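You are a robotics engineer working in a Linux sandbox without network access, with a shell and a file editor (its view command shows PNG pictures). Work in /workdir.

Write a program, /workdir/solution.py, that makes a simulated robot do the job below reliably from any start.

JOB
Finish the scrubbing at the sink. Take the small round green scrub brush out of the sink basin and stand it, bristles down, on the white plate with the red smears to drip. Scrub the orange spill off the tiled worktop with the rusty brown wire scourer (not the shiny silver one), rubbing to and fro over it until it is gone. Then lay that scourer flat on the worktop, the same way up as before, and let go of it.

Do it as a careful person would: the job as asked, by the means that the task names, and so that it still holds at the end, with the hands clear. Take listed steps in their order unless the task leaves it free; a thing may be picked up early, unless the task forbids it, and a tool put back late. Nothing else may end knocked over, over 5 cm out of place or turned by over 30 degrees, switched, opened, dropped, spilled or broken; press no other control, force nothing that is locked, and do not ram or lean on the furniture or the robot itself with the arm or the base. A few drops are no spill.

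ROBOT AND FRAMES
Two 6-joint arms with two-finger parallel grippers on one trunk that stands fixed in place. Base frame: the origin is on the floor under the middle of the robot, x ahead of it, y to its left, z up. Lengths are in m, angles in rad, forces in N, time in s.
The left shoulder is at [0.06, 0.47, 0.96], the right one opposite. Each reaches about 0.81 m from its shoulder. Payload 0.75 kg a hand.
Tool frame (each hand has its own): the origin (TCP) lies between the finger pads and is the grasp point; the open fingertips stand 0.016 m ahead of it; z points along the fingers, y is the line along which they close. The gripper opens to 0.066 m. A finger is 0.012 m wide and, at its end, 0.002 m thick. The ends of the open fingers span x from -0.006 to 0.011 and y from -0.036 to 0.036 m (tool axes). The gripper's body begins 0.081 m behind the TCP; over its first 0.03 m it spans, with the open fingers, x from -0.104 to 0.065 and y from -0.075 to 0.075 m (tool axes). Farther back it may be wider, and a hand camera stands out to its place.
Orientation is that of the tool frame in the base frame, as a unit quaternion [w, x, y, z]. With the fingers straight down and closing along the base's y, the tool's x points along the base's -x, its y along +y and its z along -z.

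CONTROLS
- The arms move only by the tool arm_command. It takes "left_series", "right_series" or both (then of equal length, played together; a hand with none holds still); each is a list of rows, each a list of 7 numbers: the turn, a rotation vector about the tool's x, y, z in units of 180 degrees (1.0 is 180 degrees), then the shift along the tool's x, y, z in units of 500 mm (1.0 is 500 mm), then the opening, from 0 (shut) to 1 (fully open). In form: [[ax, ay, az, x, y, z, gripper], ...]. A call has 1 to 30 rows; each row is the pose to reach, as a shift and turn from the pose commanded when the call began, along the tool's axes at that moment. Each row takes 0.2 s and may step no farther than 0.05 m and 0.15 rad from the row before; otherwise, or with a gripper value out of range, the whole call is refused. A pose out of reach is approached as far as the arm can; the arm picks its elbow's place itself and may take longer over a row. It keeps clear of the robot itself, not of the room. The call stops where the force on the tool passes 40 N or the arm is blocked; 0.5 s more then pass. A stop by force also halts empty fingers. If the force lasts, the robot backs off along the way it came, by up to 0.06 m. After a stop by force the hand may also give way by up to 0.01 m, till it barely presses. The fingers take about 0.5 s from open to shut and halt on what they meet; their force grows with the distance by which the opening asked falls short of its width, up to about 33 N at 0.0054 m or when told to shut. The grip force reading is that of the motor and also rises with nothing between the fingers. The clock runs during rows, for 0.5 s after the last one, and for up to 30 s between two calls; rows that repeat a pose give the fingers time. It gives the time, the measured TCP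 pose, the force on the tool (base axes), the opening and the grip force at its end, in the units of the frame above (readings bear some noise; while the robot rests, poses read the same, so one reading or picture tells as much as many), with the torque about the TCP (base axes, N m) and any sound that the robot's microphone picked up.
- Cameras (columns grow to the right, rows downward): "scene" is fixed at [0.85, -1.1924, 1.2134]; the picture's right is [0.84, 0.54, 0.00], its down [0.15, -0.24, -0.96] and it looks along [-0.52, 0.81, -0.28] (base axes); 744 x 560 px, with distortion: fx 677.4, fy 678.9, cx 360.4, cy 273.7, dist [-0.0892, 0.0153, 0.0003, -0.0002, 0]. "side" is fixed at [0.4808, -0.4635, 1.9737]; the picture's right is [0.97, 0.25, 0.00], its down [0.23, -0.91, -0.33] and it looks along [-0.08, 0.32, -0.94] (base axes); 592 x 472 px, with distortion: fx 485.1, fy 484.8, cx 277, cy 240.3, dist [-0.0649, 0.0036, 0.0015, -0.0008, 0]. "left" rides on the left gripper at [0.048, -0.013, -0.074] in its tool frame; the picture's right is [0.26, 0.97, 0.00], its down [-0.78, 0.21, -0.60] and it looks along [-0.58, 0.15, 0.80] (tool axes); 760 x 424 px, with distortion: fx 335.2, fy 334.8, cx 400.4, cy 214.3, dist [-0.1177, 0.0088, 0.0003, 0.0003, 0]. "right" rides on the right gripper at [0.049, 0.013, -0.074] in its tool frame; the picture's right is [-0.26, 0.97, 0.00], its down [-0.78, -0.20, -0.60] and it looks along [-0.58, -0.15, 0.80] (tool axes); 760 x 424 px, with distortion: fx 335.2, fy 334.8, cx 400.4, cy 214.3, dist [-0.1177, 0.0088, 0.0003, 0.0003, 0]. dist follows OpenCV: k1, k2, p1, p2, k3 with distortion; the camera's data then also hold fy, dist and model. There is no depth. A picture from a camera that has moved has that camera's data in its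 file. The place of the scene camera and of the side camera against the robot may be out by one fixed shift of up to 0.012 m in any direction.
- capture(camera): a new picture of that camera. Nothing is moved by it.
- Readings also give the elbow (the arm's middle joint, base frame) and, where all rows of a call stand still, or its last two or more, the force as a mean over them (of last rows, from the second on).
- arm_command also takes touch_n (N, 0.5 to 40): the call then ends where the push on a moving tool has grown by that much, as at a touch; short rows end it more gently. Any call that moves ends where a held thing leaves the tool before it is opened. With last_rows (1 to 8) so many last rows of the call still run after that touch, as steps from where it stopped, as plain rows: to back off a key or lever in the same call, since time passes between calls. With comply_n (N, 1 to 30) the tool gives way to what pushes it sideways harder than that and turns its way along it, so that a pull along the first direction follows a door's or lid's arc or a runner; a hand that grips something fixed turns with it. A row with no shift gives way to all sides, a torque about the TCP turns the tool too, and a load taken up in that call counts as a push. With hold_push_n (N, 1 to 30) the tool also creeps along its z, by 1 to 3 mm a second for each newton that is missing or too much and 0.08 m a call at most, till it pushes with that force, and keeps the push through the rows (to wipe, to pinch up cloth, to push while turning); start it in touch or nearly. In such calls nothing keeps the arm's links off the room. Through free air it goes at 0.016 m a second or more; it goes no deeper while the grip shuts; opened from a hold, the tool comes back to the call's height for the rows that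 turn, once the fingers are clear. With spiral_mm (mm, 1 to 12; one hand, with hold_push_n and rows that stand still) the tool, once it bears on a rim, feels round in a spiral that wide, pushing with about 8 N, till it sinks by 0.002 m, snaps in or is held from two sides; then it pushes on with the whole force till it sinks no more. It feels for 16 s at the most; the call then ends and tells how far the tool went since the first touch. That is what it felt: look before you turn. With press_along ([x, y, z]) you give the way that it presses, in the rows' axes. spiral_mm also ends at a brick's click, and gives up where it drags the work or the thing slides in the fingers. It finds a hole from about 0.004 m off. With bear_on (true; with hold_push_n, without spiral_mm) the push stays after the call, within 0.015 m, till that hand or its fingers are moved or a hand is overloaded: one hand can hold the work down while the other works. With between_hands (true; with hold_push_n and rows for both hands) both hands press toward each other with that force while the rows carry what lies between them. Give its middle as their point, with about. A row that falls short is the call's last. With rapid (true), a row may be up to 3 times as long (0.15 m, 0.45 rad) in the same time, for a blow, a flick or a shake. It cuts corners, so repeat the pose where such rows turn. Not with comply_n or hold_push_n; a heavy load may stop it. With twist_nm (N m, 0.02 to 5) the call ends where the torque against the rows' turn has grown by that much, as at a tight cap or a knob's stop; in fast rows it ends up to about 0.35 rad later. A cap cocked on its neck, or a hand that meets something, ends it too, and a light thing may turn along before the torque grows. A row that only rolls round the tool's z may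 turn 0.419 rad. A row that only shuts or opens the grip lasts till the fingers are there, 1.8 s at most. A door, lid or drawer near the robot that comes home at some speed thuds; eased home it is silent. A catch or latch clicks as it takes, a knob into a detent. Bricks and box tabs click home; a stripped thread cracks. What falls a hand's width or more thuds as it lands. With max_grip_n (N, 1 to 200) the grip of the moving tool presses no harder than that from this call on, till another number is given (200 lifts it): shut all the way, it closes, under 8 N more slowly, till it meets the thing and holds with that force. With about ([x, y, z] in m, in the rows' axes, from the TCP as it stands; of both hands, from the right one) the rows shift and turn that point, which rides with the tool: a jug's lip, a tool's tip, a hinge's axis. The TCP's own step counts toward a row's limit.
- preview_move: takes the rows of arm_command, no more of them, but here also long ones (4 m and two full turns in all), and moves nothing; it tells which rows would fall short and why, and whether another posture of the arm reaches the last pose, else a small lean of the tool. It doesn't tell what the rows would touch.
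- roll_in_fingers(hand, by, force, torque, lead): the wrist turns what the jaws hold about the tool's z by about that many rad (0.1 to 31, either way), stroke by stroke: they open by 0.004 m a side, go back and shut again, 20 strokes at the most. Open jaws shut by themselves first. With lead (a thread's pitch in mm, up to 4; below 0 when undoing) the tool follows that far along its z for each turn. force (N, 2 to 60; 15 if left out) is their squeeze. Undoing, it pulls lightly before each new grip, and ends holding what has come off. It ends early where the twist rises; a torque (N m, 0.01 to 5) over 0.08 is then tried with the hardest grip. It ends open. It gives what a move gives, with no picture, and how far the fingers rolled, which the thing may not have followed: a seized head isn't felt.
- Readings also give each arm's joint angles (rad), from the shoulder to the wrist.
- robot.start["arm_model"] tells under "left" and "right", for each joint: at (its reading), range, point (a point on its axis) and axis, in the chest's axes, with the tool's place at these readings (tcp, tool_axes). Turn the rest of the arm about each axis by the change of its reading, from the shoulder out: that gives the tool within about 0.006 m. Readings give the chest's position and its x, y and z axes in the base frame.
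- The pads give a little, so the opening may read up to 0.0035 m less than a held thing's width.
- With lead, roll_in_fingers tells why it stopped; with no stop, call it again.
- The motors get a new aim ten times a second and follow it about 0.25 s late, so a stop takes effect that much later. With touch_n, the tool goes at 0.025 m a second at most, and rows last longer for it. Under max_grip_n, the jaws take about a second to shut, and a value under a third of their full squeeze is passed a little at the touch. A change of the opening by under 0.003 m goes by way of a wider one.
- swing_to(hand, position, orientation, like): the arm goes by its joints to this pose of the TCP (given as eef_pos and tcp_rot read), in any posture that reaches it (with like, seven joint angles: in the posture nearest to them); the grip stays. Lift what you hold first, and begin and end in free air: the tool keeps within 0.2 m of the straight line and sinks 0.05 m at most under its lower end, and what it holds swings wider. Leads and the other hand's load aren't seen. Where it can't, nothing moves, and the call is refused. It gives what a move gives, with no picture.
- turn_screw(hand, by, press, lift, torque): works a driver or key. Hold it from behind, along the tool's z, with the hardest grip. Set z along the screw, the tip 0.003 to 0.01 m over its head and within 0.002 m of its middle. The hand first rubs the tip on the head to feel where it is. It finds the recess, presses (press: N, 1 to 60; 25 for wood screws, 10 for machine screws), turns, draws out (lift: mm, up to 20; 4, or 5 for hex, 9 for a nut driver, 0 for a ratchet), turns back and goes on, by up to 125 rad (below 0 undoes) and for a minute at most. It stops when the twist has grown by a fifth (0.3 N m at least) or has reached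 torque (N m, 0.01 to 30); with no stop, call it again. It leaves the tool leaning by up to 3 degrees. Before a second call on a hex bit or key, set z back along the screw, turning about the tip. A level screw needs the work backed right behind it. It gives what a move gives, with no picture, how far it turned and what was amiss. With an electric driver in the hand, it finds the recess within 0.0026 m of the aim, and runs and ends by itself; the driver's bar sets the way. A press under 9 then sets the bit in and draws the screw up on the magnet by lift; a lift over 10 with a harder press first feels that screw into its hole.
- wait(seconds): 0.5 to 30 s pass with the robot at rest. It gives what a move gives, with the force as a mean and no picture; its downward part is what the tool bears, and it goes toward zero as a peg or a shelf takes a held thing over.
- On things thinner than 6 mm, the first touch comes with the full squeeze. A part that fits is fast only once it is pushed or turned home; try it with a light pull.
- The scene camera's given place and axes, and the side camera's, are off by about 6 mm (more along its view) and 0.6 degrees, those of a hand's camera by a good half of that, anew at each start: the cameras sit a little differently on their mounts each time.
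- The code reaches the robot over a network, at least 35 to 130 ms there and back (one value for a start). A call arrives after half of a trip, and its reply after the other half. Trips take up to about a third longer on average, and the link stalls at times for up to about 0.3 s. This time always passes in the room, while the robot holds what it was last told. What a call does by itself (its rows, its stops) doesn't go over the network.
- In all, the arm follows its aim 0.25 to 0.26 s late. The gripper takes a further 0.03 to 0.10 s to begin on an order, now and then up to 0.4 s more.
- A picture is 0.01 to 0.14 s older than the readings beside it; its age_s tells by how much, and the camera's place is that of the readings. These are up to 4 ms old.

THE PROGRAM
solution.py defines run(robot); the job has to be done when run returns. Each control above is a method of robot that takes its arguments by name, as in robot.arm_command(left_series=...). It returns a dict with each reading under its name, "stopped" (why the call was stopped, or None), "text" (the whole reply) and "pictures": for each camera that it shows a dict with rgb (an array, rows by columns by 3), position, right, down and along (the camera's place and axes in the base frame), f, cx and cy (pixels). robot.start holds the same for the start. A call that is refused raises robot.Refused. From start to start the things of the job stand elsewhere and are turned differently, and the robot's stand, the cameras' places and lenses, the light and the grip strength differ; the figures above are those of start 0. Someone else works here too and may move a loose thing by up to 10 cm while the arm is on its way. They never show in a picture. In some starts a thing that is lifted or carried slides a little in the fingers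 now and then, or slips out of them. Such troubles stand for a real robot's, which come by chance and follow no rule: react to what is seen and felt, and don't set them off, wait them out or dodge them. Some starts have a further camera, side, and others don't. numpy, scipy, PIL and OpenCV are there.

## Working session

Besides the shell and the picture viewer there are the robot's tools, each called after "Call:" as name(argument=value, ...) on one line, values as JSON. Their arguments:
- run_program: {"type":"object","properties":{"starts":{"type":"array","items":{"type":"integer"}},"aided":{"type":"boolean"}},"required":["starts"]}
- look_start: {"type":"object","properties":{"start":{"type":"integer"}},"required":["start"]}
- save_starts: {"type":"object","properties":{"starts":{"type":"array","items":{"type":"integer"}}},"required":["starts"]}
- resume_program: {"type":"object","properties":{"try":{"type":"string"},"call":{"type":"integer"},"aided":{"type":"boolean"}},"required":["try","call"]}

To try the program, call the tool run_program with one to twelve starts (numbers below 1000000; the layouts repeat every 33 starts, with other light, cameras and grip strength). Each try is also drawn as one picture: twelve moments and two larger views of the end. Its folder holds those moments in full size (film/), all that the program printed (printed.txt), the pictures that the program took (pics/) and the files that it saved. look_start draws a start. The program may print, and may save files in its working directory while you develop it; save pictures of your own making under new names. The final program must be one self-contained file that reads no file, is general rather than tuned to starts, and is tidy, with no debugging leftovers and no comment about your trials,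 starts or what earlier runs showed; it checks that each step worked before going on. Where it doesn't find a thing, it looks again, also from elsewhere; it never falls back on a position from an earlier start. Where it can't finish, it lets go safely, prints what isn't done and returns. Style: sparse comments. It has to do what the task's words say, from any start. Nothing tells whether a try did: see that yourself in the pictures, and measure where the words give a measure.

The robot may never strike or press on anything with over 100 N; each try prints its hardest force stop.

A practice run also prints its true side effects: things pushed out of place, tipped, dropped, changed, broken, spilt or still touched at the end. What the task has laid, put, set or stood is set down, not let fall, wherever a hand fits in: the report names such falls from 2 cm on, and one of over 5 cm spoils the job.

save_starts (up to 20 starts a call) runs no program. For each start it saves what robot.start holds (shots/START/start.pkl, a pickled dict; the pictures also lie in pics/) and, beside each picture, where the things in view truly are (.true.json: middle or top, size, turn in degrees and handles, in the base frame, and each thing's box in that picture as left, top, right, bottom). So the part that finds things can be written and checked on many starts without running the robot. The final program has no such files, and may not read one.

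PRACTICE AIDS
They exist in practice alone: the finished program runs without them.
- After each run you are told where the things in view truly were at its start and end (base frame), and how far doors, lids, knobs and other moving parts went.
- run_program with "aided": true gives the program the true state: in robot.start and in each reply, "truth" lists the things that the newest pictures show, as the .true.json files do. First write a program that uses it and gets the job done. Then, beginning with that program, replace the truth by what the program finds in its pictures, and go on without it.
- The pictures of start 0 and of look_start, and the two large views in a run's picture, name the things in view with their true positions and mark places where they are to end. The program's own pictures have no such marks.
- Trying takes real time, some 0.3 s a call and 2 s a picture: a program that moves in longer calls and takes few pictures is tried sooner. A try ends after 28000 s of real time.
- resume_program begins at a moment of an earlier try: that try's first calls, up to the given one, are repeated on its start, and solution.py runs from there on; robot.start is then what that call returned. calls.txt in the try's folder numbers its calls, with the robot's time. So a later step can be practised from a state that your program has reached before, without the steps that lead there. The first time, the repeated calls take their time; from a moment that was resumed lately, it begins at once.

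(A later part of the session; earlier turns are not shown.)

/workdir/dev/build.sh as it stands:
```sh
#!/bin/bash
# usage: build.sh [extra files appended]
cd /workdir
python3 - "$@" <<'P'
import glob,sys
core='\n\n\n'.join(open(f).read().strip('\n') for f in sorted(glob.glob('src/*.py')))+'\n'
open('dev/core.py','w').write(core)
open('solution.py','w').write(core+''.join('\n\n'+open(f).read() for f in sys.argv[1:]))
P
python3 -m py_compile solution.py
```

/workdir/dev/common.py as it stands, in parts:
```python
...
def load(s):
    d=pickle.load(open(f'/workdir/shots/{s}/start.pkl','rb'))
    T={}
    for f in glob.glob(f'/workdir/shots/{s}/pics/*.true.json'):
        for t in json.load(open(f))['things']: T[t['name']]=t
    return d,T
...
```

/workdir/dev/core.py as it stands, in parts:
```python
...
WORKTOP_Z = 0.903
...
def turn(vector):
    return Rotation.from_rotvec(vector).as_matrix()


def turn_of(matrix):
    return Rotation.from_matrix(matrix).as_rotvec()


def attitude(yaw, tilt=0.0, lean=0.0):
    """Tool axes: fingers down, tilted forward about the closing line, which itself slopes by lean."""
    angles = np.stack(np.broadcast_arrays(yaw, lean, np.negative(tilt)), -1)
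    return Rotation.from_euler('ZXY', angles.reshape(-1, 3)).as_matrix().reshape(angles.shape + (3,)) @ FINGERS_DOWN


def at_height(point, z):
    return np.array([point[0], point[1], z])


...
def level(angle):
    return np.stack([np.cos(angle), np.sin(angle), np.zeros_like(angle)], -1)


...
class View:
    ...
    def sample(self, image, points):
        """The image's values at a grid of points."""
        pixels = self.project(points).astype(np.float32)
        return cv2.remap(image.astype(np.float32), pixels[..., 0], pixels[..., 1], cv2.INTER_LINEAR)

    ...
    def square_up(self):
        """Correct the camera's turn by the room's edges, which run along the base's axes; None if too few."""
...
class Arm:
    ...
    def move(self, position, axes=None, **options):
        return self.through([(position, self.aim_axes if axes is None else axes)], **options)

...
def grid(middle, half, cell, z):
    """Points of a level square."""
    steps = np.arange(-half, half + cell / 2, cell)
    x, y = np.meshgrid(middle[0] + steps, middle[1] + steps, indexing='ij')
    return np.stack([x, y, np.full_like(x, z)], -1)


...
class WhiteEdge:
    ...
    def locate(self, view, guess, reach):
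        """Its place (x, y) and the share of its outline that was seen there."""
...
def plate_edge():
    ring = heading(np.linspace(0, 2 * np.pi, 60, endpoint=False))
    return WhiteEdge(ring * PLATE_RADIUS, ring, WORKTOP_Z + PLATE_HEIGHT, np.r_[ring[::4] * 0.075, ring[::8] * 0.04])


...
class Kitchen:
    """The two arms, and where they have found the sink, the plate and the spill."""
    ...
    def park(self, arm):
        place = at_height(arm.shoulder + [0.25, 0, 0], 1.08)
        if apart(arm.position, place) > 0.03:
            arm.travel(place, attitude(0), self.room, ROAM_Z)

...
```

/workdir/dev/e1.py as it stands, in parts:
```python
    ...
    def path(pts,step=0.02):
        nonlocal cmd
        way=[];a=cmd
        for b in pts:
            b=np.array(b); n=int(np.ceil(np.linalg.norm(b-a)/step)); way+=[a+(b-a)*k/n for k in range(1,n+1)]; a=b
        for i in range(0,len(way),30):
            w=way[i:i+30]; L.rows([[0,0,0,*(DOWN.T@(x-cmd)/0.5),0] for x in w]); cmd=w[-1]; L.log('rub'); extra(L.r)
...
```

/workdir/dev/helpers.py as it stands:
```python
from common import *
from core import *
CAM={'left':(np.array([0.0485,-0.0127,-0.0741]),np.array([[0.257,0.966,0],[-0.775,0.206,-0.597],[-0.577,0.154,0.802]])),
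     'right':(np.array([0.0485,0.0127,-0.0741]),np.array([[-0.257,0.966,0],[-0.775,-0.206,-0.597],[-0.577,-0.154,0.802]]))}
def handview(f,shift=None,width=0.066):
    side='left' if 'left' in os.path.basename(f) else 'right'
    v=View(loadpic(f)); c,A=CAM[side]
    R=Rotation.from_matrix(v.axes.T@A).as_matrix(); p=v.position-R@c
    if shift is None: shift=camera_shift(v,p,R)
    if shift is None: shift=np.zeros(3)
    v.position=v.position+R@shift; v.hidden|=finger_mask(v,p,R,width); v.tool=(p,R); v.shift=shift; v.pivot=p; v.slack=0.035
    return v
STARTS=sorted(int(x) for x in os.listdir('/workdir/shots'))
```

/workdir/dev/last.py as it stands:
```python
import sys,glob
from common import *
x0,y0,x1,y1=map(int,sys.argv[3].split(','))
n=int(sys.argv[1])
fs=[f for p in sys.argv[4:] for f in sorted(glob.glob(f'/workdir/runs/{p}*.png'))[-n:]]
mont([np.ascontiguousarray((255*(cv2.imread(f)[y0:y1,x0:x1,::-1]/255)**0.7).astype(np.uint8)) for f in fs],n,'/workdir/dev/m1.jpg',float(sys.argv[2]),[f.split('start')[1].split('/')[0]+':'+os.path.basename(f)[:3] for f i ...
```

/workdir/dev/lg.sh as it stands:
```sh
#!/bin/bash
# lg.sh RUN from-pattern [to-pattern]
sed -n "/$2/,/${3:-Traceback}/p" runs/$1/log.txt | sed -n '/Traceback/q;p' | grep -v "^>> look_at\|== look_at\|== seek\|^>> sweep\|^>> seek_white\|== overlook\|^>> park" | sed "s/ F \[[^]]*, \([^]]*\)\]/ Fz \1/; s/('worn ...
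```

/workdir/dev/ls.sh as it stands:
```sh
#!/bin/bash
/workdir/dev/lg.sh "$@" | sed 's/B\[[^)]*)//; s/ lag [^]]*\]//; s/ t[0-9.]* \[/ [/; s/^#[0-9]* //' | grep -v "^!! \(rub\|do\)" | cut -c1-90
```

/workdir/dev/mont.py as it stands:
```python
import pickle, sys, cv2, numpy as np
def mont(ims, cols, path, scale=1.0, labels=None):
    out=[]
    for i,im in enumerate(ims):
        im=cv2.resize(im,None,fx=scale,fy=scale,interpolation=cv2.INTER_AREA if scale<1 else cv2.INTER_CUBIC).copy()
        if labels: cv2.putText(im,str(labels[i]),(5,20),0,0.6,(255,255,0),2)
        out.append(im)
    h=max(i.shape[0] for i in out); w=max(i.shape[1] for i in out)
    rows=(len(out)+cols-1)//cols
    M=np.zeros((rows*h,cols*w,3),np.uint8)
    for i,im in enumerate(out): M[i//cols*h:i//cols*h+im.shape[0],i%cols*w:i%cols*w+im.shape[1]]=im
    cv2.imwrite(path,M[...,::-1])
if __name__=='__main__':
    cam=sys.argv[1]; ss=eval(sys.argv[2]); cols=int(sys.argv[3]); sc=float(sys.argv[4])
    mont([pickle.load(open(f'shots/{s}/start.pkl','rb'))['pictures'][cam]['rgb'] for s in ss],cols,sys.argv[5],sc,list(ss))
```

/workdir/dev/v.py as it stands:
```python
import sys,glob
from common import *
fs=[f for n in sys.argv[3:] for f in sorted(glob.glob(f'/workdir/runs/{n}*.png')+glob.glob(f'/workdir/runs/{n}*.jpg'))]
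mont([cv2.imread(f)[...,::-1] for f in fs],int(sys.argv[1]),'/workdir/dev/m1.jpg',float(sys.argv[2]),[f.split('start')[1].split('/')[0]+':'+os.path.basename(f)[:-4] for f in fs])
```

```bash
cd /workdir; cat > dev/lq.sh <<'E'
#!/bin/bash
/workdir/dev/ls.sh "$@" | grep -v "== find_scourer\|^>> ahead\|^>> land\|^>> clear_stop\|== herd\|== fetch" | sed "s/{'touch_n': \([0-9]*\)} row [0-9]*: touch/T\1/; s/{'then': [.0-9]*}//" | awk '/^pic/{sub(/^pic /,""); printf " | %s", $0; next} /== ahead/{sub(/ *== ahead/,"A"); printf " %s", $0; next} {printf "\n%s", $0}' | sed 's/  */ /g'; echo
E
chmod +x dev/lq.sh; dev/lq.sh 024_start9 '>> grip'; dev/lq.sh 024_start32 '>> set_stop'; cd dev; python3 last.py 8 0.45 130,0,630,424 024_start9/pics/*left 024_start32/pics/*right; cp m1.jpg m2.jpg; python3 last.py 3 0.6 0,0,760,424 024_start9/pics/*right 024_start32/pics/*left
```

```text
>> grip [.3806 .3003 .9205]
>> fetch [.3806 .3003 .9205]
 == plan_meeting ([.3522 .2465 .9205] 1.084)
>> herd left [.3806 .3003 .9205] [.3522 .2465 .9205] 1.084 [.4682 .8836 .0]
l n16 [.391 .3218 .9788] <y62 t-0 l-1> Fz 6.3 w .0659 .0 | left S[.382 .295 .92] 27.0)
l n1 [.3981 .3333 .9644] <y62 t0 l-1> Fz 5.4 w .0659 .1 
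l n3 [.4001 .3336 .9277] <y62 t0 l-1> Fz 6.4 w .0659 .0 
l n13 [.4007 .3336 .9203] <y62 t0 l-1> Fz -1.4 w .0659 .0 T5
l n13 [.4 .3337 .9203] <y62 t-0 l-1> Fz .0 w .0659 .1 T5
l n7 [.3612 .2664 .9201] <y62 t0 l-0> Fz 1.0 w .0659 .1 | left S[.35 .241 .921]
l n2 [.3628 .2637 .923] <y62 t-11 l-1> Fz 3.5 w .0659 .1 
>> set_stop 1.084 | left S[.349 .239 .921] A .02217
r n23 [.298 .154 .9624] <y63 t53 l0> Fz -.3 w .0659 .1 | right S[.349 .239 .921]
 == sight_scourer [.3259 .2583 .9205]
r n2 [.2902 .1969 .9371] <y62 t53 l0> Fz -.1 w .0232 .2 
r n1 [.2906 .1976 .9364] <y62 t53 l-0> Fz 4.3 w .0232 .1 
r n1 [.2931 .1962 .9306] <y62 t53 l-0> Fz 4.5 w .0232 .0 | right S[.349 .239 .921]
r n15 [.2931 .195 .9197] <y62 t53 l0> Fz -2.1 w .023 .0 T5
r n12 [.2937 .1941 .9202] <y62 t52 l-0> Fz 1.5 w .0232 .1 T5
>> slide 1.084 -.002 | left S[.349 .239 .92] A .02258
l n4 [.3521 .2488 .9227] <y62 t-11 l-0> Fz -.9 w .0659 .1 | left S[.339 .224 .92] A .02369
l n4 [.3426 .2333 .923] <y62 t-11 l-0> Fz -1.2 w .0659 .1 | left S[.332 .214 .921] A .01628
l n3 [.3382 .2209 .9246] <y62 t-11 l-1> Fz -1.3 w .0659 .0 | left S[.331 .212 .924] A .0006112
l n1 [.3343 .2161 .9243] <y62 t-11 l-0> Fz -.5 w .0659 .0 | left S[.33 .213 .925] A -.008312 | right S[.33 .213 .925]
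r n6 [.2689 .1435 .9663] <y62 t51 l-1> Fz -2.9 w .0659 .0 
l n2 [.3337 .2127 .9278] <y62 t-0 l-1> Fz -2.1 w .0659 .0 | left S[.33 .203 .927] A -.009669
l n1 [.3339 .2125 .9278] <y62 t0 l-1> Fz -.7 w .0186 32.1 | left S[.33 .201 .932]
r n11 [.3186 -.1341 1.1214] <y73 t11 l1> Fz -7.1 w .0659 .0 
>> rub arr(2976 2)
l n15 [.3672 .1998 .9209] <y-21 t1 l0> Fz .7 w .0186 32.1 
l n16 [.3828 .0284 .921] <y30 t0 l-0> Fz .7 w .0186 32.4 
l n16 [.364 .1886 .9198] <y-22 t0 l-1> Fz 6.6 w .0111 28.2 
!! sweep the scourer is not in the fingers

>> set_stop -.7233 | right S[.324 .008 .928] A .02303
l n16 [.2524 .0735 .9677] <y-41 t52 l-1> Fz 1.1 w .066 .1 | left S[.324 .008 .928]
 == sight_scourer [.3488 .0281 .9205]
l n2 [.2967 .0747 .946] <y-41 t53 l-1> Fz 5.4 w .0229 .0 
l n2 [.2979 .0749 .9332] <y-41 t53 l-0> Fz 4.4 w .0229 .0 | left S[.324 .008 .928]
l n14 [.2989 .0737 .9238] <y-42 t53 l0> Fz -.6 w .0229 .1 T5
l n13 [.2995 .0717 .9242] <y-41 t54 l0> Fz -2.4 w .0226 .0 T5
>> slide -.7233 -.002 | right S[.324 .008 .928] A .02348
r n4 [.3312 -.0053 .9265] <y-42 t-10 l-1> Fz -2.6 w .066 .0 | right S[.31 .016 .928] A .01946
r n4 [.3201 .0062 .9299] <y-41 t-10 l-1> Fz -3.7 w .066 .0 | right S[.3 .026 .93] A .01564
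r n3 [.3116 .0149 .931] <y-42 t-10 l-0> Fz -4.4 w .066 .1 | right S[.297 .03 .932] A .005168
r n2 [.3075 .0196 .9306] <y-42 t-10 l-0> Fz -5.4 w .066 .0 | right S[.298 .032 .933] A -.001709 | left S[.298 .032 .932]
l n6 [.2562 .1124 .979] <y-41 t53 l0> Fz -4.2 w .066 .0 
r n2 [.3043 .0213 .9334] <y-42 t0 l-1> Fz -6.7 w .066 .1 | right S[.291 .036 .933] A -.004451
r n1 [.3049 .0213 .9335] <y-42 t1 l-1> Fz -.1 w .0122 29.8 | right S[.289 .039 .937]
l n10 [.3144 .1717 1.1248] <y-70 t13 l-1> Fz -9.4 w .066 .0 
>> rub arr(2971 2)
r n4 [.3634 .0023 .9285] <y-22 t1 l0> Fz .1 w .0122 30.3 
r n16 [.3758 -.1669 .9224] <y29 t-1 l-1> Fz .9 w .012 29.2 
r n16 [.3679 .0007 .9291] <y-22 t1 l-0> Fz -.1 w .012 29.5 
r n16 [.3761 -.1667 .922] <y29 t-1 l-1> Fz 2.3 w .0117 28.3 
!! sweep the scourer is not in the fingers
```

View /workdir/dev/m2.jpg

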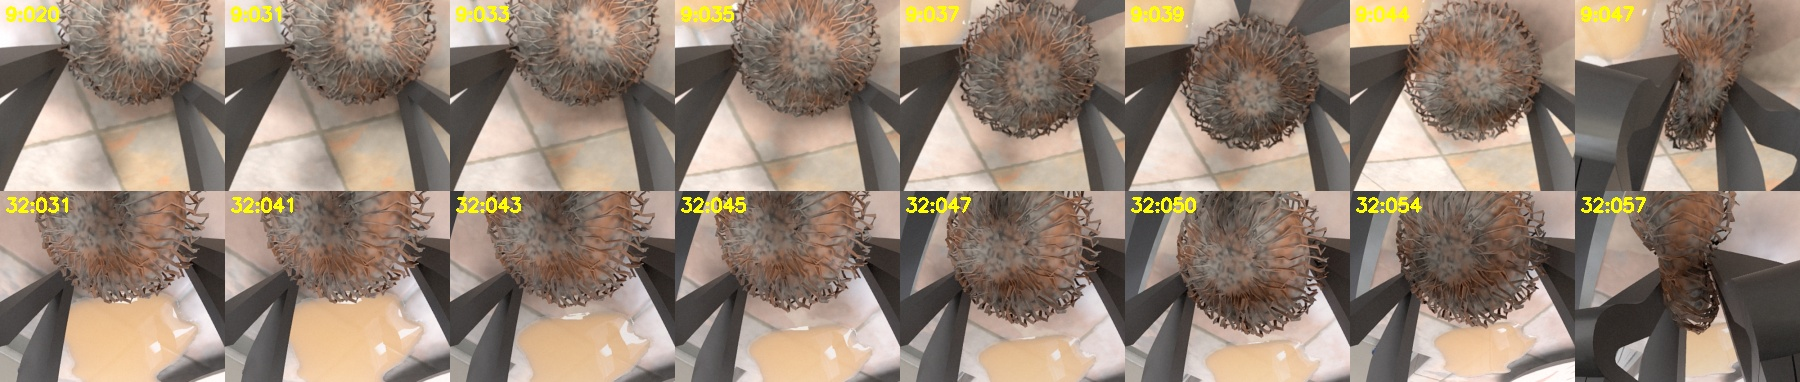

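View /workdir/dev/m1.jpg

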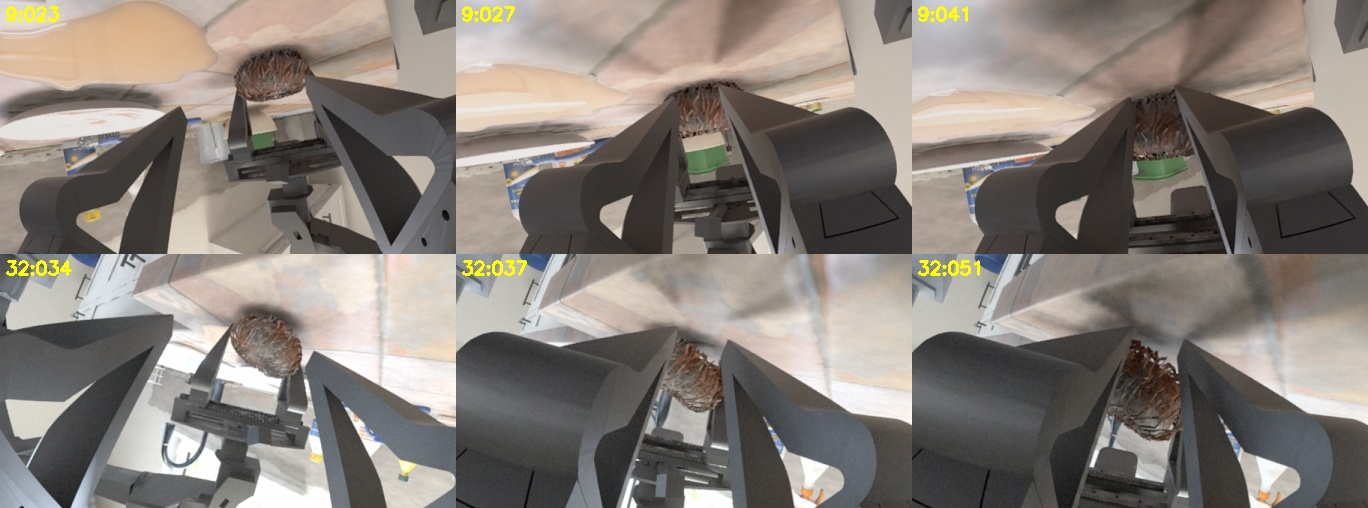

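```bash
cd /workdir; dev/lq.sh 024_start32 '>> grip' '>> set_stop'; for s in 4 15; do dev/lq.sh 024_start$s '>> set_stop' '>> rub' | grep -v "^r n" | sed -n '1,/>> rub/p'; dev/lq.sh 024_start$s '>> lay' | grep -v "^r n"; done; cd dev;  python3 v.py 6 0.4 024_start32/pics/0[012]*_right 024_start32/pics/0[12]*_left
```

```text
>> grip [.392 .1656 .9205]
>> fetch [.392 .1656 .9205]
 == plan_meeting ([.3415 .0084 .9205] -.7233)
 == plan_push (left 1.26 [.3055 .9522 .0])
>> herd left [.392 .1656 .9205] [.3415 .0084 .9205] 1.26 [.3055 .9522 .0]
l n20 [.3991 .1875 .9798] <y72 t-1 l-1> Fz 6.2 w .066 .1 | left S[.393 .157 .92] 139.0)
l n1 [.405 .2006 .9642] <y72 t-1 l-0> Fz 6.1 w .066 .1 
l n3 [.4062 .2014 .9288] <y72 t-1 l-1> Fz 6.3 w .066 .0 
l n13 [.407 .2008 .9205] <y72 t-1 l-1> Fz -.1 w .066 .0 T5
l n13 [.406 .2015 .9208] <y72 t-1 l-0> Fz -2.0 w .066 .1 T5
l n16 [.3492 .0284 .9266] <y72 t-0 l-0> Fz -5.4 w .066 .0 | left S[.338 -.003 .921]
l n8 [.3571 .0536 .9766] <y72 t1 l2> Fz -7.8 w .066 .0 
 == plan_meeting ([.3415 .0084 .9205] -.7233)
>> herd right [.3405 .0092 .9205] [.3415 .0084 .9205] -.7233 [.7496 -.6618 .0]
l n15 [.3117 .4705 1.0746] <y0 t-1 l-1> Fz -3.1 w .066 .0 
r n27 [.3583 -.0118 .9607] <y-41 t1 l0> Fz -6.9 w .066 .2 | right S[.337 -.002 .92]
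r n2 [.3684 -.0373 .9274] <y-41 t1 l-2> Fz 2.4 w .066 .1 
r n3 [.3687 -.038 .9222] <y-41 t1 l-0> Fz 11.0 w .0647 .1 
r n13 [.3685 -.0386 .9276] <y-41 t1 l-1> Fz -4.1 w .066 .0 T5
r n15 [.3692 -.0381 .9226] <y-42 t1 l-1> Fz -4.7 w .066 .0 T5
r n13 [.3692 -.0388 .9254] <y-42 t1 l-1> Fz -6.1 w .066 .1 T5
r n6 [.347 -.0188 .9272] <y-42 t1 l-1> Fz -5.0 w .066 .0 | right S[.325 .008 .93]
r n2 [.3468 -.0158 .9256] <y-41 t-10 l-1> Fz 11.5 w .0655 .0 
>> set_stop -.7233

>> set_stop 1.123 | left S[.329 .264 .921] A .02201
 == sight_scourer [.3401 .2575 .9205]
>> slide 1.123 -.002 | left S[.328 .264 .921] A .02204
l n4 [.3307 .2712 .9211] <y65 t-11 l-0> Fz .5 w .0659 .1 | left S[.32 .249 .921] A .02266
l n4 [.3217 .2551 .9215] <y65 t-11 l-0> Fz .3 w .0659 .1 | left S[.314 .237 .921] A .01901
l n4 [.3155 .2418 .9211] <y64 t-11 l-0> Fz -1.0 w .0659 .1 | left S[.312 .235 .921] A .007013
l n2 [.3133 .2359 .921] <y65 t-11 l-0> Fz -.2 w .0659 .0 | left S[.311 .233 .92] A .003188
l n1 [.3111 .2321 .9214] <y65 t-11 l-0> Fz -.5 w .0659 .1 | left S[.314 .236 .921] A -.00471 | right S[.314 .236 .921]
l n2 [.3096 .2267 .9252] <y65 t-0 l-1> Fz -3.3 w .0659 .1 | left S[.312 .229 .926] A -.01012
l n1 [.3097 .2264 .9253] <y64 t0 l-1> Fz .9 w .0265 19.1 | left S[.312 .229 .928]
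>> rub arr(3095 2)

>> lay
 == plan_meeting ([.3274 .2675 .9205] 1.123)
l n12 [.3397 .2739 .9199] <y64 t1 l-1> Fz 7.4 w .0227 20.8 
l n1 [.3391 .2737 .9199] <y65 t1 l-1> Fz -1.6 w .0659 .1 
l n5 [.3335 .2671 .9239] <y64 t-25 l-1> Fz 5.0 w .0659 .1 
>> set_stop 1.123 | left S[.334 .271 .925] A -.003062
 == sight_scourer [.3441 .2616 .9205]
>> slide 1.123 -.028 | left S[.333 .271 .924] A -.002922
l n4 [.325 .2501 .9219] <y64 t-25 l-1> Fz 2.2 w .0659 .1 | left S[.325 .254 .923] A -.002997
l n4 [.3173 .2341 .9216] <y64 t-25 l-2> Fz 2.5 w .0659 .2 | left S[.319 .241 .923] A -.006241
l n4 [.3072 .2185 .9217] <y64 t-25 l-1> Fz .6 w .0659 .1 | left S[.316 .244 .924] A -.02497
l n1 [.3053 .2144 .9216] <y64 t-25 l-1> Fz -.8 w .0659 .1 | left S[.315 .246 .924] A -.03083 | right S[.315 .246 .924]
l n8 [.2971 .1988 .9815] <y65 t-25 l0> Fz -9.3 w .0659 .1 | left S[.316 .244 .92]
 == lay [.3126 .2375 .9205]
>> seek ([.3126 .2375 .9205])
l n20 [.2532 .2614 1.1162] <y-42 t-6 l1> Fz -9.2 w .0659 .1 | left S[.316 .244 .92]

>> set_stop .894 | left S[.413 .202 .921] A .02084
 == sight_scourer [.4202 .1982 .9205]
>> slide .894 -.002 | left S[.414 .201 .921] A .02057
l n4 [.421 .2077 .9222] <y51 t-11 l0> Fz 3.4 w .066 .1 | left S[.405 .187 .92] A .02036
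l n4 [.411 .1955 .9199] <y51 t-11 l1> Fz 2.7 w .066 .1 | left S[.399 .181 .92] A .01215
l n3 [.405 .1885 .9183] <y51 t-11 l1> Fz 3.9 w .066 .1 | left S[.397 .179 .92] A .005186
l n2 [.4024 .1857 .9181] <y52 t-11 l1> Fz -.4 w .066 .1 | left S[.395 .177 .92] A .003808
l n1 [.4007 .1842 .9182] <y52 t-11 l1> Fz 1.1 w .066 .1 | left S[.394 .176 .92] A .002968
l n1 [.3981 .1809 .9181] <y52 t-11 l1> Fz 1.1 w .066 .0 | left S[.393 .176 .92] A -.0008209 | right S[.393 .176 .92]
l n2 [.3902 .1741 .9187] <y51 t-0 l1> Fz -7.0 w .066 .0 | left S[.383 .164 .92] A .003826
l n1 [.3899 .1744 .9201] <y51 t0 l1> Fz -1.0 w .0208 25.9 | left S[.382 .163 .923]
>> rub arr(3176 2)

>> lay
 == plan_meeting ([.4146 .2165 .9205] .894)
l n9 [.4163 .2176 .9183] <y51 t0 l0> Fz -1.0 w .0177 28.3 
l n1 [.4162 .2174 .9186] <y51 t0 l0> Fz -2.3 w .066 .0 
l n5 [.4131 .218 .9235] <y51 t-25 l-0> Fz -3.2 w .066 .1 
>> set_stop .894 | left S[.404 .206 .932] A .01642
 == sight_scourer [.4041 .2004 .9205]
>> slide .894 -.028 | left S[.405 .205 .933] A .01654
l n4 [.4038 .2037 .9207] <y51 t-25 l0> Fz 1.7 w .066 .0 | left S[.395 .191 .93] A .01636
l n4 [.3917 .189 .9169] <y51 t-25 l1> Fz .9 w .066 .0 | left S[.384 .177 .926] A .01328
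l n4 [.3803 .1753 .9169] <y51 t-25 l1> Fz .3 w .066 .1 | left S[.381 .175 .928] A -.004446
l n4 [.3669 .1572 .9172] <y51 t-25 l1> Fz .2 w .066 .0 | left S[.385 .18 .927] A -.03605 | right S[.385 .18 .927]
l n8 [.3541 .1449 .9808] <y51 t-25 l1> Fz -9.0 w .066 .0 | left S[.382 .175 .92]
 == lay [.3825 .1776 .9205]
>> seek ([.3825 .1776 .9205])
l n18 [.3205 .2016 1.1201] <y-42 t-6 l1> Fz -1.4 w .066 .0 | left S[.382 .175 .92]
```

View /workdir/dev/m1.jpg

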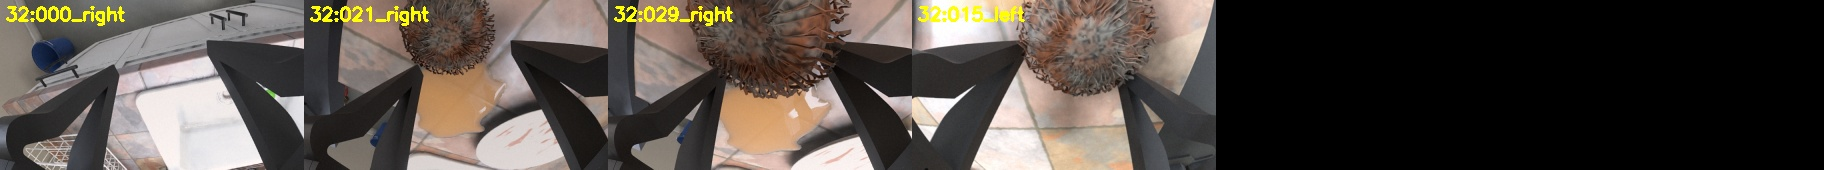

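```bash
cd /workdir; ls runs/024_start4/pics/*right.png runs/024_start15/pics/*right.png | xargs -n1 basename | tr '\n' ' '; grep -h "== residue\|== spill\|== locate" runs/024_start{4,15}/log.txt; cd dev; python3 - <<'E'
from common import *
ims=[];l=[]
for s in (4,15):
    fs=sorted(glob.glob(f'/workdir/runs/024_start{s}/pics/*right.png'))
    for f in (fs[1],fs[5],fs[6]): ims.append(cv2.imread(f)[...,::-1]); l.append(f'{s}:'+os.path.basename(f))
mont(ims,3,'m1.jpg',0.8,l)
E
```

```text
000_right.png 004_right.png 034_right.png 036_right.png 054_right.png 092_right.png 099_right.png 104_right.png 117_right.png 000_right.png 004_right.png 023_right.png 025_right.png 041_right.png 080_right.png 088_right.png 092_right.png 105_right.png    == locate ([0.5574, 0.2175], 0.6667)
   == spill [0.3979, 0.2079] contrast 0.34 3095 True
   == locate ([0.5739, 0.2095], 0.5667)
   == residue []
   == locate ([0.6046, 0.1865], 0.5667)
   == spill [0.4418, 0.1749] contrast 0.36 3176 True
   == locate ([0.5987, 0.1731], 0.8)
   == residue []
```

View /workdir/dev/m1.jpg

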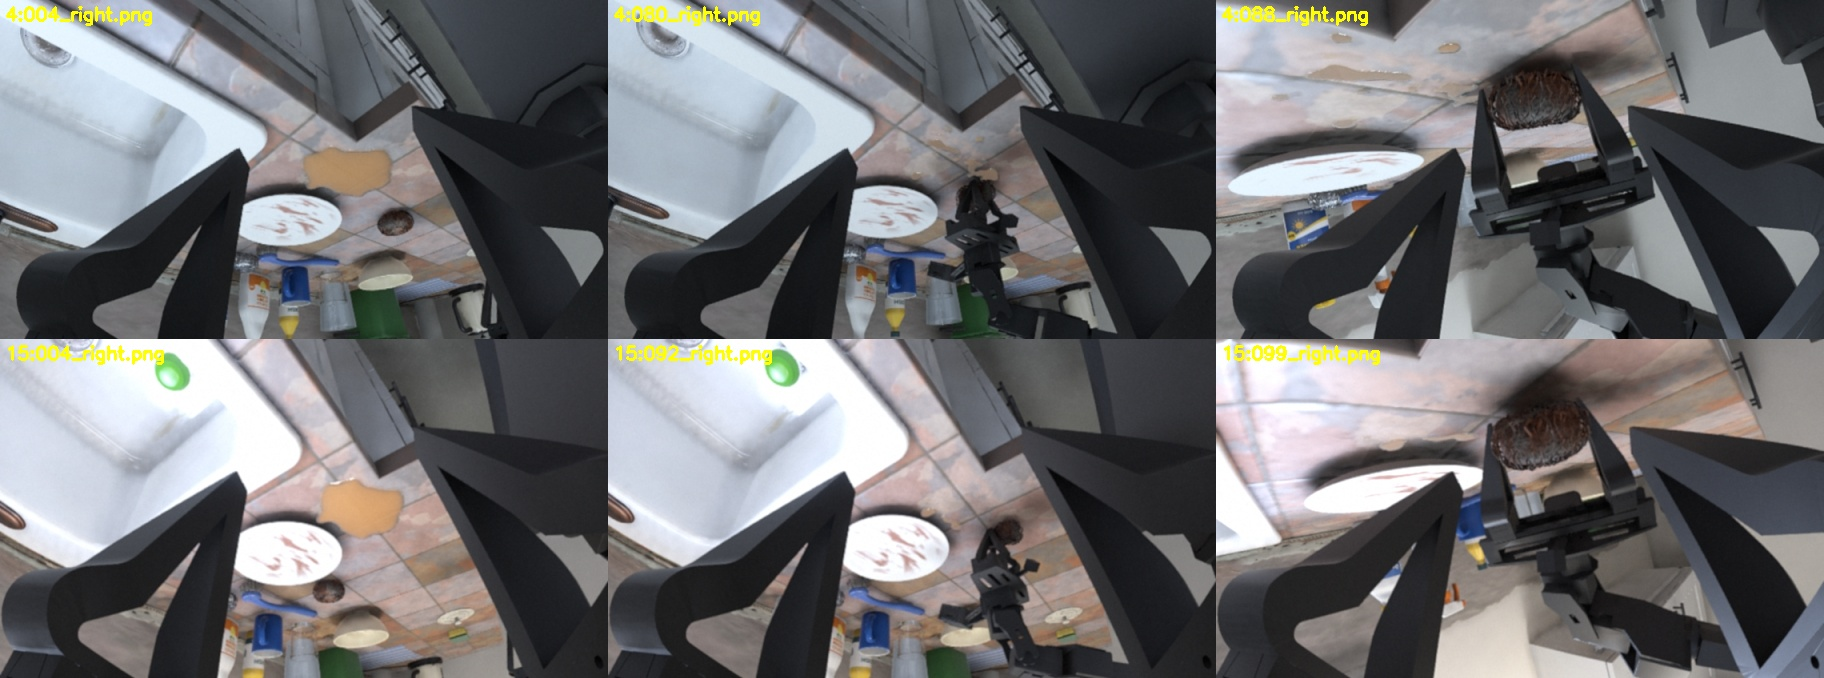

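```bash
cd /workdir/dev; cat > e9.py <<'E'
def _run(robot):
    import pickle
    k=Kitchen(robot); rng=np.random.default_rng(1); out=[]
    k.park(k.left)
    for arm in (k.left,k.right):
        r,b,z,yaw,t=0.42,0.3,1.03,0.5,0.0
        for i in range(26):
            kind=i%4; big=1 if i%8<4 else 0.3
            if kind==0: r=np.clip(r+big*rng.uniform(-.15,.2),0.33,0.53)
            if kind==1: z=np.clip(z+big*rng.uniform(-.06,.06),1.0,1.04)
            if kind==2: b=np.clip(b+big*rng.uniform(-.3,.3),0.2,0.8)
            if kind==3: r,b,z=rng.uniform([0.33,0.2,1.0],[0.53,0.8,1.04])
            p=at_height(arm.shoulder+r*level(-arm.outward*b),z)
            why=arm.move(p,attitude(arm.outward*yaw,t),step=0.03 if i%2 else 0.015)
            out.append((arm.side,arm.aim,arm.commanded_axes,arm.position,arm.read_axes,arm.reading[arm.side+'_joint angles'],arm.reading[arm.side+'_force'],why))
        k.park(arm)
    pickle.dump((robot.start['arm_model'],robot.start['chest position'],out),open('lag.pkl','wb'))
E
./build.sh dev/dbg.py dev/e9.py
```

```text
(no output)
```

Call:
run_program(starts=[9,32,4,15], aided=true)

```text
start 9: the program ran to its end; ended at 76 s after 55 calls; force stops 0; side effects: none; picture: runs/025_start9/film.png
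truly, at the start (base frame, m): palm scrub brush middle [0.501, -0.174, 0.723], turned 27.0 degrees; side plate middle [0.55, 0.12, 0.913], turned -90.0 degrees; worn rusty scourer middle [0.382, 0.295, 0.92], turned 27.0 degrees; cereal bowl middle [0.6, 0.5, 0.937], turned -90.0 degrees; dish brush middle [0.685, 0.275, 0.923], turned -86.0 degrees; top drawer middle [0.552, 0.32, 0.767], slid to 0.0 (shut 0.0, open 0.64); mug middle [0.785, 0.33, 0.95], turned -120.0 degrees; tumbler middle [0.76, 0.46, 0.949], turned -90.0 degrees; steel scourer middle [0.78, 0.17, 0.92], turned -90.0 degrees
truly, at the end (base frame, m): palm scrub brush middle [0.501, -0.174, 0.723], turned 27.0 degrees; side plate middle [0.55, 0.12, 0.913], turned -90.0 degrees; worn rusty scourer middle [0.382, 0.295, 0.92], turned 27.0 degrees; cereal bowl middle [0.6, 0.5, 0.937], turned -90.0 degrees; rubber sink stopper middle [0.37, 0.75, 0.917], turned -90.0 degrees; top drawer middle [0.552, 0.32, 0.767], slid to 0.0 (shut 0.0, open 0.64)
truly, parts that move: top drawer slides from 0 (shut) to 640 (open) mm: 0 at the start, 0 to 0 on the way, 0 at the end; second drawer slides from 0 (shut) to 640 (open) mm: 0 at the start, 0 to 0 on the way, 0 at the end; spray bottle trigger turns from 0 (shut) to 20 (open) degrees: -0 at the start, -0 to -0 on the way, -0 at the end; cream cleanser flip lid turns from 0 (shut) to 150 (open) degrees: -0 at the start, -0 to -0 on the way, -0 at the end; tap spout turns from 0 (shut) to 55 (open) degrees: 0 at the start, -6.4 to 0 on the way, -6.4 at the end; temperature knob turns from 0 (shut) to 80 (open) degrees: -0 at the start, -0 to -0 on the way, -0 at the end
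real 100 s; failures: []

start 32: the program ran to its end; ended at 80 s after 56 calls; force stops 0; side effects: none; picture: runs/025_start32/film.png
truly, at the start (base frame, m): palm scrub brush middle [0.649, -0.415, 0.723], turned 32.0 degrees; side plate middle [0.55, -0.08, 0.913], turned -90.0 degrees; worn rusty scourer middle [0.393, 0.157, 0.92], turned 139.0 degrees; tiled worktop top [0.62, 0.57, 0.903], turned -90.0 degrees; top drawer middle [0.552, 0.12, 0.767], slid to 0.0 (shut 0.0, open 0.64); cereal bowl middle [0.6, 0.3, 0.937], turned -90.0 degrees; dish brush middle [0.685, 0.075, 0.923], turned -86.0 degrees
truly, at the end (base frame, m): palm scrub brush middle [0.649, -0.415, 0.723], turned 32.0 degrees; side plate middle [0.55, -0.08, 0.913], turned -90.0 degrees; worn rusty scourer middle [0.393, 0.157, 0.92], turned 139.0 degrees; tiled worktop top [0.62, 0.57, 0.903], turned -90.0 degrees; rubber sink stopper middle [0.37, 0.55, 0.917], turned -90.0 degrees; sponge middle [0.4, 0.75, 0.919]; cereal bowl middle [0.6, 0.3, 0.937], turned -90.0 degrees
truly, parts that move: top drawer slides from 0 (shut) to 640 (open) mm: 0 at the start, 0 to 0 on the way, 0 at the end; food waste caddy lid turns from 0 (shut) to 108 (open) degrees: -0 at the start, -0 to -0 on the way, -0 at the end; second drawer slides from 0 (shut) to 640 (open) mm: 0 at the start, 0 to 0 on the way, 0 at the end; tap spout turns from 0 (shut) to 55 (open) degrees: 0 at the start, 0 to 0 on the way, 0 at the end; cream cleanser flip lid turns from 0 (shut) to 150 (open) degrees: -0 at the start, -0 to -0 on the way, -0 at the end; temperature knob turns from 0 (shut) to 80 (open) degrees: -0 at the start, -0 to -0 on the way, -0 at the end
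real 107 s; failures: []

start 4: the program ran to its end; ended at 77 s after 55 calls; force stops 0; side effects: none; picture: runs/025_start4/film.png
truly, at the start (base frame, m): palm scrub brush middle [0.526, -0.195, 0.723], turned -39.0 degrees; side plate middle [0.55, 0.22, 0.913], turned -90.0 degrees; worn rusty scourer middle [0.429, 0.398, 0.92], turned -95.0 degrees; cereal bowl middle [0.6, 0.6, 0.937], turned -90.0 degrees; dish brush middle [0.685, 0.375, 0.923], turned -86.0 degrees; top drawer middle [0.552, 0.42, 0.767], slid to 0.0 (shut 0.0, open 0.64)
truly, at the end (base frame, m): palm scrub brush middle [0.526, -0.195, 0.723], turned -39.0 degrees; side plate middle [0.55, 0.22, 0.913], turned -90.0 degrees; worn rusty scourer middle [0.429, 0.398, 0.92], turned -95.0 degrees; cereal bowl middle [0.6, 0.6, 0.937], turned -90.0 degrees; top drawer middle [0.552, 0.42, 0.767], slid to 0.0 (shut 0.0, open 0.64); rubber sink stopper middle [0.37, 0.85, 0.917], turned -90.0 degrees; dish brush middle [0.685, 0.375, 0.923], turned -86.0 degrees
truly, parts that move: top drawer slides from 0 (shut) to 640 (open) mm: 0 at the start, 0 to 0 on the way, 0 at the end; cream cleanser flip lid turns from 0 (shut) to 150 (open) degrees: -0 at the start, -0 to -0 on the way, -0 at the end; spray bottle trigger turns from 0 (shut) to 20 (open) degrees: -0 at the start, -0 to -0 on the way, -0 at the end; tap spout turns from 0 (shut) to 55 (open) degrees: 0 at the start, 0 to 0 on the way, 0 at the end; temperature knob turns from 0 (shut) to 80 (open) degrees: -0 at the start, -0 to -0 on the way, -0 at the end; tap lever turns from 0 (shut) to 28 (open) degrees: 0 at the start, 0 to 0 on the way, 0 at the end; soap pump slides from 0 (shut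) to 13 (open) mm: -0 at the start, -0 to -0 on the way, -0 at the end
real 102 s; failures: []

start 15: the program ran to its end; ended at 79 s after 55 calls; force stops 0; side effects: none; picture: runs/025_start15/film.png
truly, at the start (base frame, m): palm scrub brush middle [0.598, -0.141, 0.723], turned 63.0 degrees; side plate middle [0.6, 0.17, 0.913], turned -90.0 degrees; worn rusty scourer middle [0.613, 0.335, 0.92], turned -151.0 degrees; tiled worktop top [0.67, 0.82, 0.903], turned -90.0 degrees
truly, at the end (base frame, m): palm scrub brush middle [0.598, -0.141, 0.723], turned 63.0 degrees; side plate middle [0.502, 0.176, 0.913], turned -88.0 degrees; worn rusty scourer middle [0.613, 0.335, 0.92], turned -151.0 degrees; tiled worktop top [0.67, 0.82, 0.903], turned -90.0 degrees; cereal bowl middle [0.65, 0.55, 0.937], turned -90.0 degrees; rubber sink stopper middle [0.42, 0.8, 0.917], turned -90.0 degrees; top drawer middle [0.602, 0.37, 0.767], slid to 0.0 (shut 0.0, open 0.64)
truly, parts that move: top drawer slides from 0 (shut) to 640 (open) mm: 0 at the start, 0 to 0 on the way, 0 at the end; second drawer slides from 0 (shut) to 640 (open) mm: 0 at the start, 0 to 0 on the way, 0 at the end; cream cleanser flip lid turns from 0 (shut) to 150 (open) degrees: -0 at the start, -0 to -0 on the way, -0 at the end; spray bottle trigger turns from 0 (shut) to 20 (open) degrees: -0 at the start, -0 to -0 on the way, -0 at the end; tap spout turns from 0 (shut) to 55 (open) degrees: 0 at the start, 0 to 0 on the way, 0 at the end; temperature knob turns from 0 (shut) to 80 (open) degrees: -0 at the start, -0 to -0 on the way, -0 at the end; tap lever turns from 0 (shut) to 28 (open) degrees: 0 at the start, 0 to 0 on the way, 0 at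 the end; soap pump slides from 0 (shut) to 13 (open) mm: -0 at the start, -0 to -0 on the way, -0 at the end
real 107 s; failures: []
```

```bash
cd /workdir/dev; cat > tlag.py <<'E'
from common import *
from core import *
import matplotlib; matplotlib.use('Agg')
E
python3 -c "import matplotlib" 2>&1; cat > tlag.py <<'E'
from common import *
from core import *
np.set_printoptions(linewidth=200,suppress=True)
def fk(m,q):
    p=np.array(m['tcp']); R=np.array(m['tool_axes']).T
    for j in range(6,-1,-1):
        T=turn(np.array(m['axis'][j])*(q[j]-m['at'][j])); c=np.array(m['point'][j]); p=c+T@(p-c); R=T@R
    return p,R
J=[0,1,3,4,5,6]
img=np.full((8*110,6*260,3),255,np.uint8); row=0
for s in (9,32,4,15):
    model,chest,out=pickle.load(open(f'/workdir/runs/025_start{s}/lag.pkl','rb'))
    if s==9: print({k:np.round(v,3).tolist() for k,v in model['left'].items() if k in('point','axis','at','tcp')})
    for side in ('left','right'):
        m=model[side]; L=[];D=[];last=None
        for sd,aim,A,p,R,q,F,why in out:
            if sd!=side: continue
            q=np.array(q); p0,R0=fk(m,q)
            def res(d):
                qq=q.copy(); qq[J]+=d; p1,R1=fk(m,qq)
                return np.r_[(p1-p0)-(aim-p),0.2*(turn_of(R1@R0.T)-turn_of(A@R.T))]
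            d=least_squares(res,np.zeros(6)).x
            if last is not None: L.append(d); D.append(q[J]-last)
            last=q[J]
        L=np.array(L);D=np.array(D)
        print(s,side,' | '.join('%5.1f±%.1f %5.1f±%.1f'%tuple(1000*f(L[sg*D[:,j]>0.012,j]) for sg in(1,-1) for f in (np.mean,np.std)) for j in (0,1,2,4)))
        for j in range(6):
            cv2.line(img,(j*260,row*110+55),(j*260+250,row*110+55),(200,200,200)); cv2.line(img,(j*260+125,row*110),(j*260+125,row*110+105),(200,200,200))
            for i,(d,l) in enumerate(zip(D[:,j],L[:,j])): cv2.circle(img,(int(j*260+125+np.sign(d)*np.sqrt(abs(d))*150),int(row*110+55-l*1200)),2,(255,0,0) if i%2 else (0,0,255),-1)
        row+=1
cv2.imwrite('m1.jpg',img)
E
python3 tlag.py
```

```text
Traceback (most recent call last):
  File "<string>", line 1, in <module>
    import matplotlib
ModuleNotFoundError: No module named 'matplotlib'
{'at': [0.453, 0.026, 0.0, 1.44, -0.001, 1.686, 0.45], 'point': [[0.06, 0.47, -0.048], [0.06, 0.47, 0.0], [0.06, 0.47, 0.0], [0.121, 0.44, 0.298], [0.3, 0.354, 0.319], [0.389, 0.31, 0.33], [0.388, 0.311, 0.225]], 'axis': [[0.0, 0.0, -1.0], [0.437, 0.899, 0.0], [0.0, 0.0, 0.0], [0.437, 0.899, 0.0], [-0.894, 0.435, -0.104], [0.437, 0.899, 0.0], [0.009, -0.005, 1.0]], 'tcp': [0.387, 0.311, 0.13]}
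9 left   5.7±2.5  -2.5±3.8 |  14.6±7.1 -18.6±9.2 |   3.9±9.9 -12.6±10.1 |   7.5±6.5  -2.9±6.2
9 right   8.1±2.7   4.0±2.2 |   7.2±6.3 -32.4±8.5 |   9.3±14.4  -2.6±14.2 |   0.1±8.6  -7.5±6.4
32 left  11.1±2.5   3.3±1.8 |  12.7±4.1 -25.0±3.6 |   7.2±6.0 -14.2±9.5 |   8.6±3.7  -5.7±2.1
32 right  -2.5±1.5 -11.1±1.2 |   2.5±5.3 -37.7±2.7 |   1.1±9.6 -24.5±10.8 |   9.7±7.2  -3.3±5.7
4 left   4.2±1.5  -4.4±1.5 |   4.4±9.5 -26.9±3.4 |   8.8±2.6  -6.9±13.9 |   3.1±9.0  -1.6±4.3
4 right   2.7±1.1  -7.6±1.1 |  -3.0±5.8 -37.6±5.4 |  12.4±6.7   7.4±16.4 |  -5.3±9.0  -9.7±3.6
15 left   6.0±2.8  -1.4±1.9 |  -0.7±6.2 -25.6±3.6 |  10.3±2.5  -4.7±11.0 |  -2.9±9.6  -4.1±3.1
15 right   3.8±2.3  -4.2±1.2 |   0.1±3.9 -40.5±1.4 |   7.8±8.9  -1.3±8.2 |  -4.6±5.0  -7.3±4.2
```

View /workdir/dev/m1.jpg

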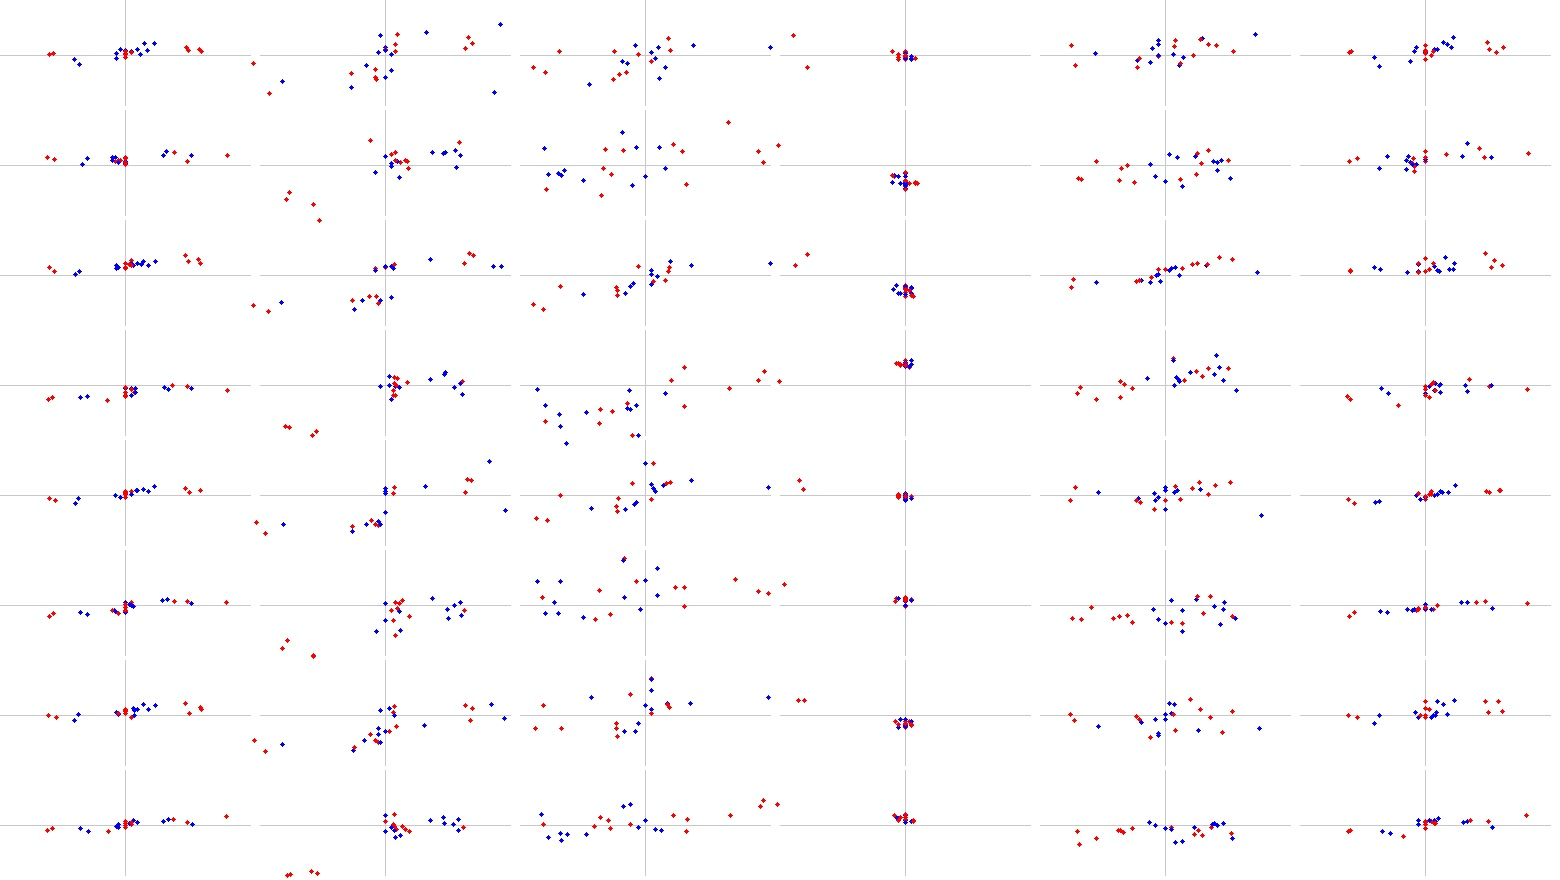

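```bash
cd /workdir/dev; python3 - <<'E'
from helpers import *
ims=[]
for f,P in (('024_start4/pics/004_right',(0.55,0.22)),('024_start32/pics/004_left',(0.55,-0.08)),('024_start15/pics/007_left',(0.6,0.17))):
    fs=glob.glob('/workdir/runs/'+f+'.png') or sorted(glob.glob('/workdir/runs/'+f.split('/')[0]+'/pics/*left.png'))[1:2]
    v=handview(fs[0]); v.square_up(); p,_=plate_edge().locate(v,np.array(P),0.08)
    g=grid(p+[-0.02,0],0.24,0.0008,WORKTOP_Z)[::-1,::-1]
    im=np.ascontiguousarray((255*(v.sample(v.rgb,g)/255)**0.8).astype(np.uint8))
    for r in (0.1,0.12,0.14): cv2.circle(im,(300,275),int(r/0.0008),(0,255,0),1)
    ims.append(im)
mont(ims,3,'m1.jpg',1.0,['']*3)
d,T=load(9); print(T['dish brush'],T['worn rusty scourer'],T['side plate'])
E
```

```text
{'name': 'dish brush', 'centre': [0.685, 0.275, 0.923], 'size': [0.25, 0.05, 0.039], 'yaw': -86.0, 'tilt': 0, 'foot_top_z': [0.903, 0.942], 'handles': [[0.68, 0.34, 0.916]], 'box': [212, 269, 422, 316]} {'name': 'worn rusty scourer', 'centre': [0.382, 0.295, 0.92], 'size': [0.074, 0.074, 0.035], 'yaw': 27.0, 'tilt': 0, 'foot_top_z': [0.903, 0.938], 'box': [316, -42, 435, 82]} {'name': 'side plate', 'centre': [0.55, 0.12, 0.913], 'size': [0.2, 0.197, 0.02], 'yaw': -90.0, 'tilt': 0, 'foot_top_z': [0.903, 0.923], 'box': [57, 71, 266, 265]}
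```

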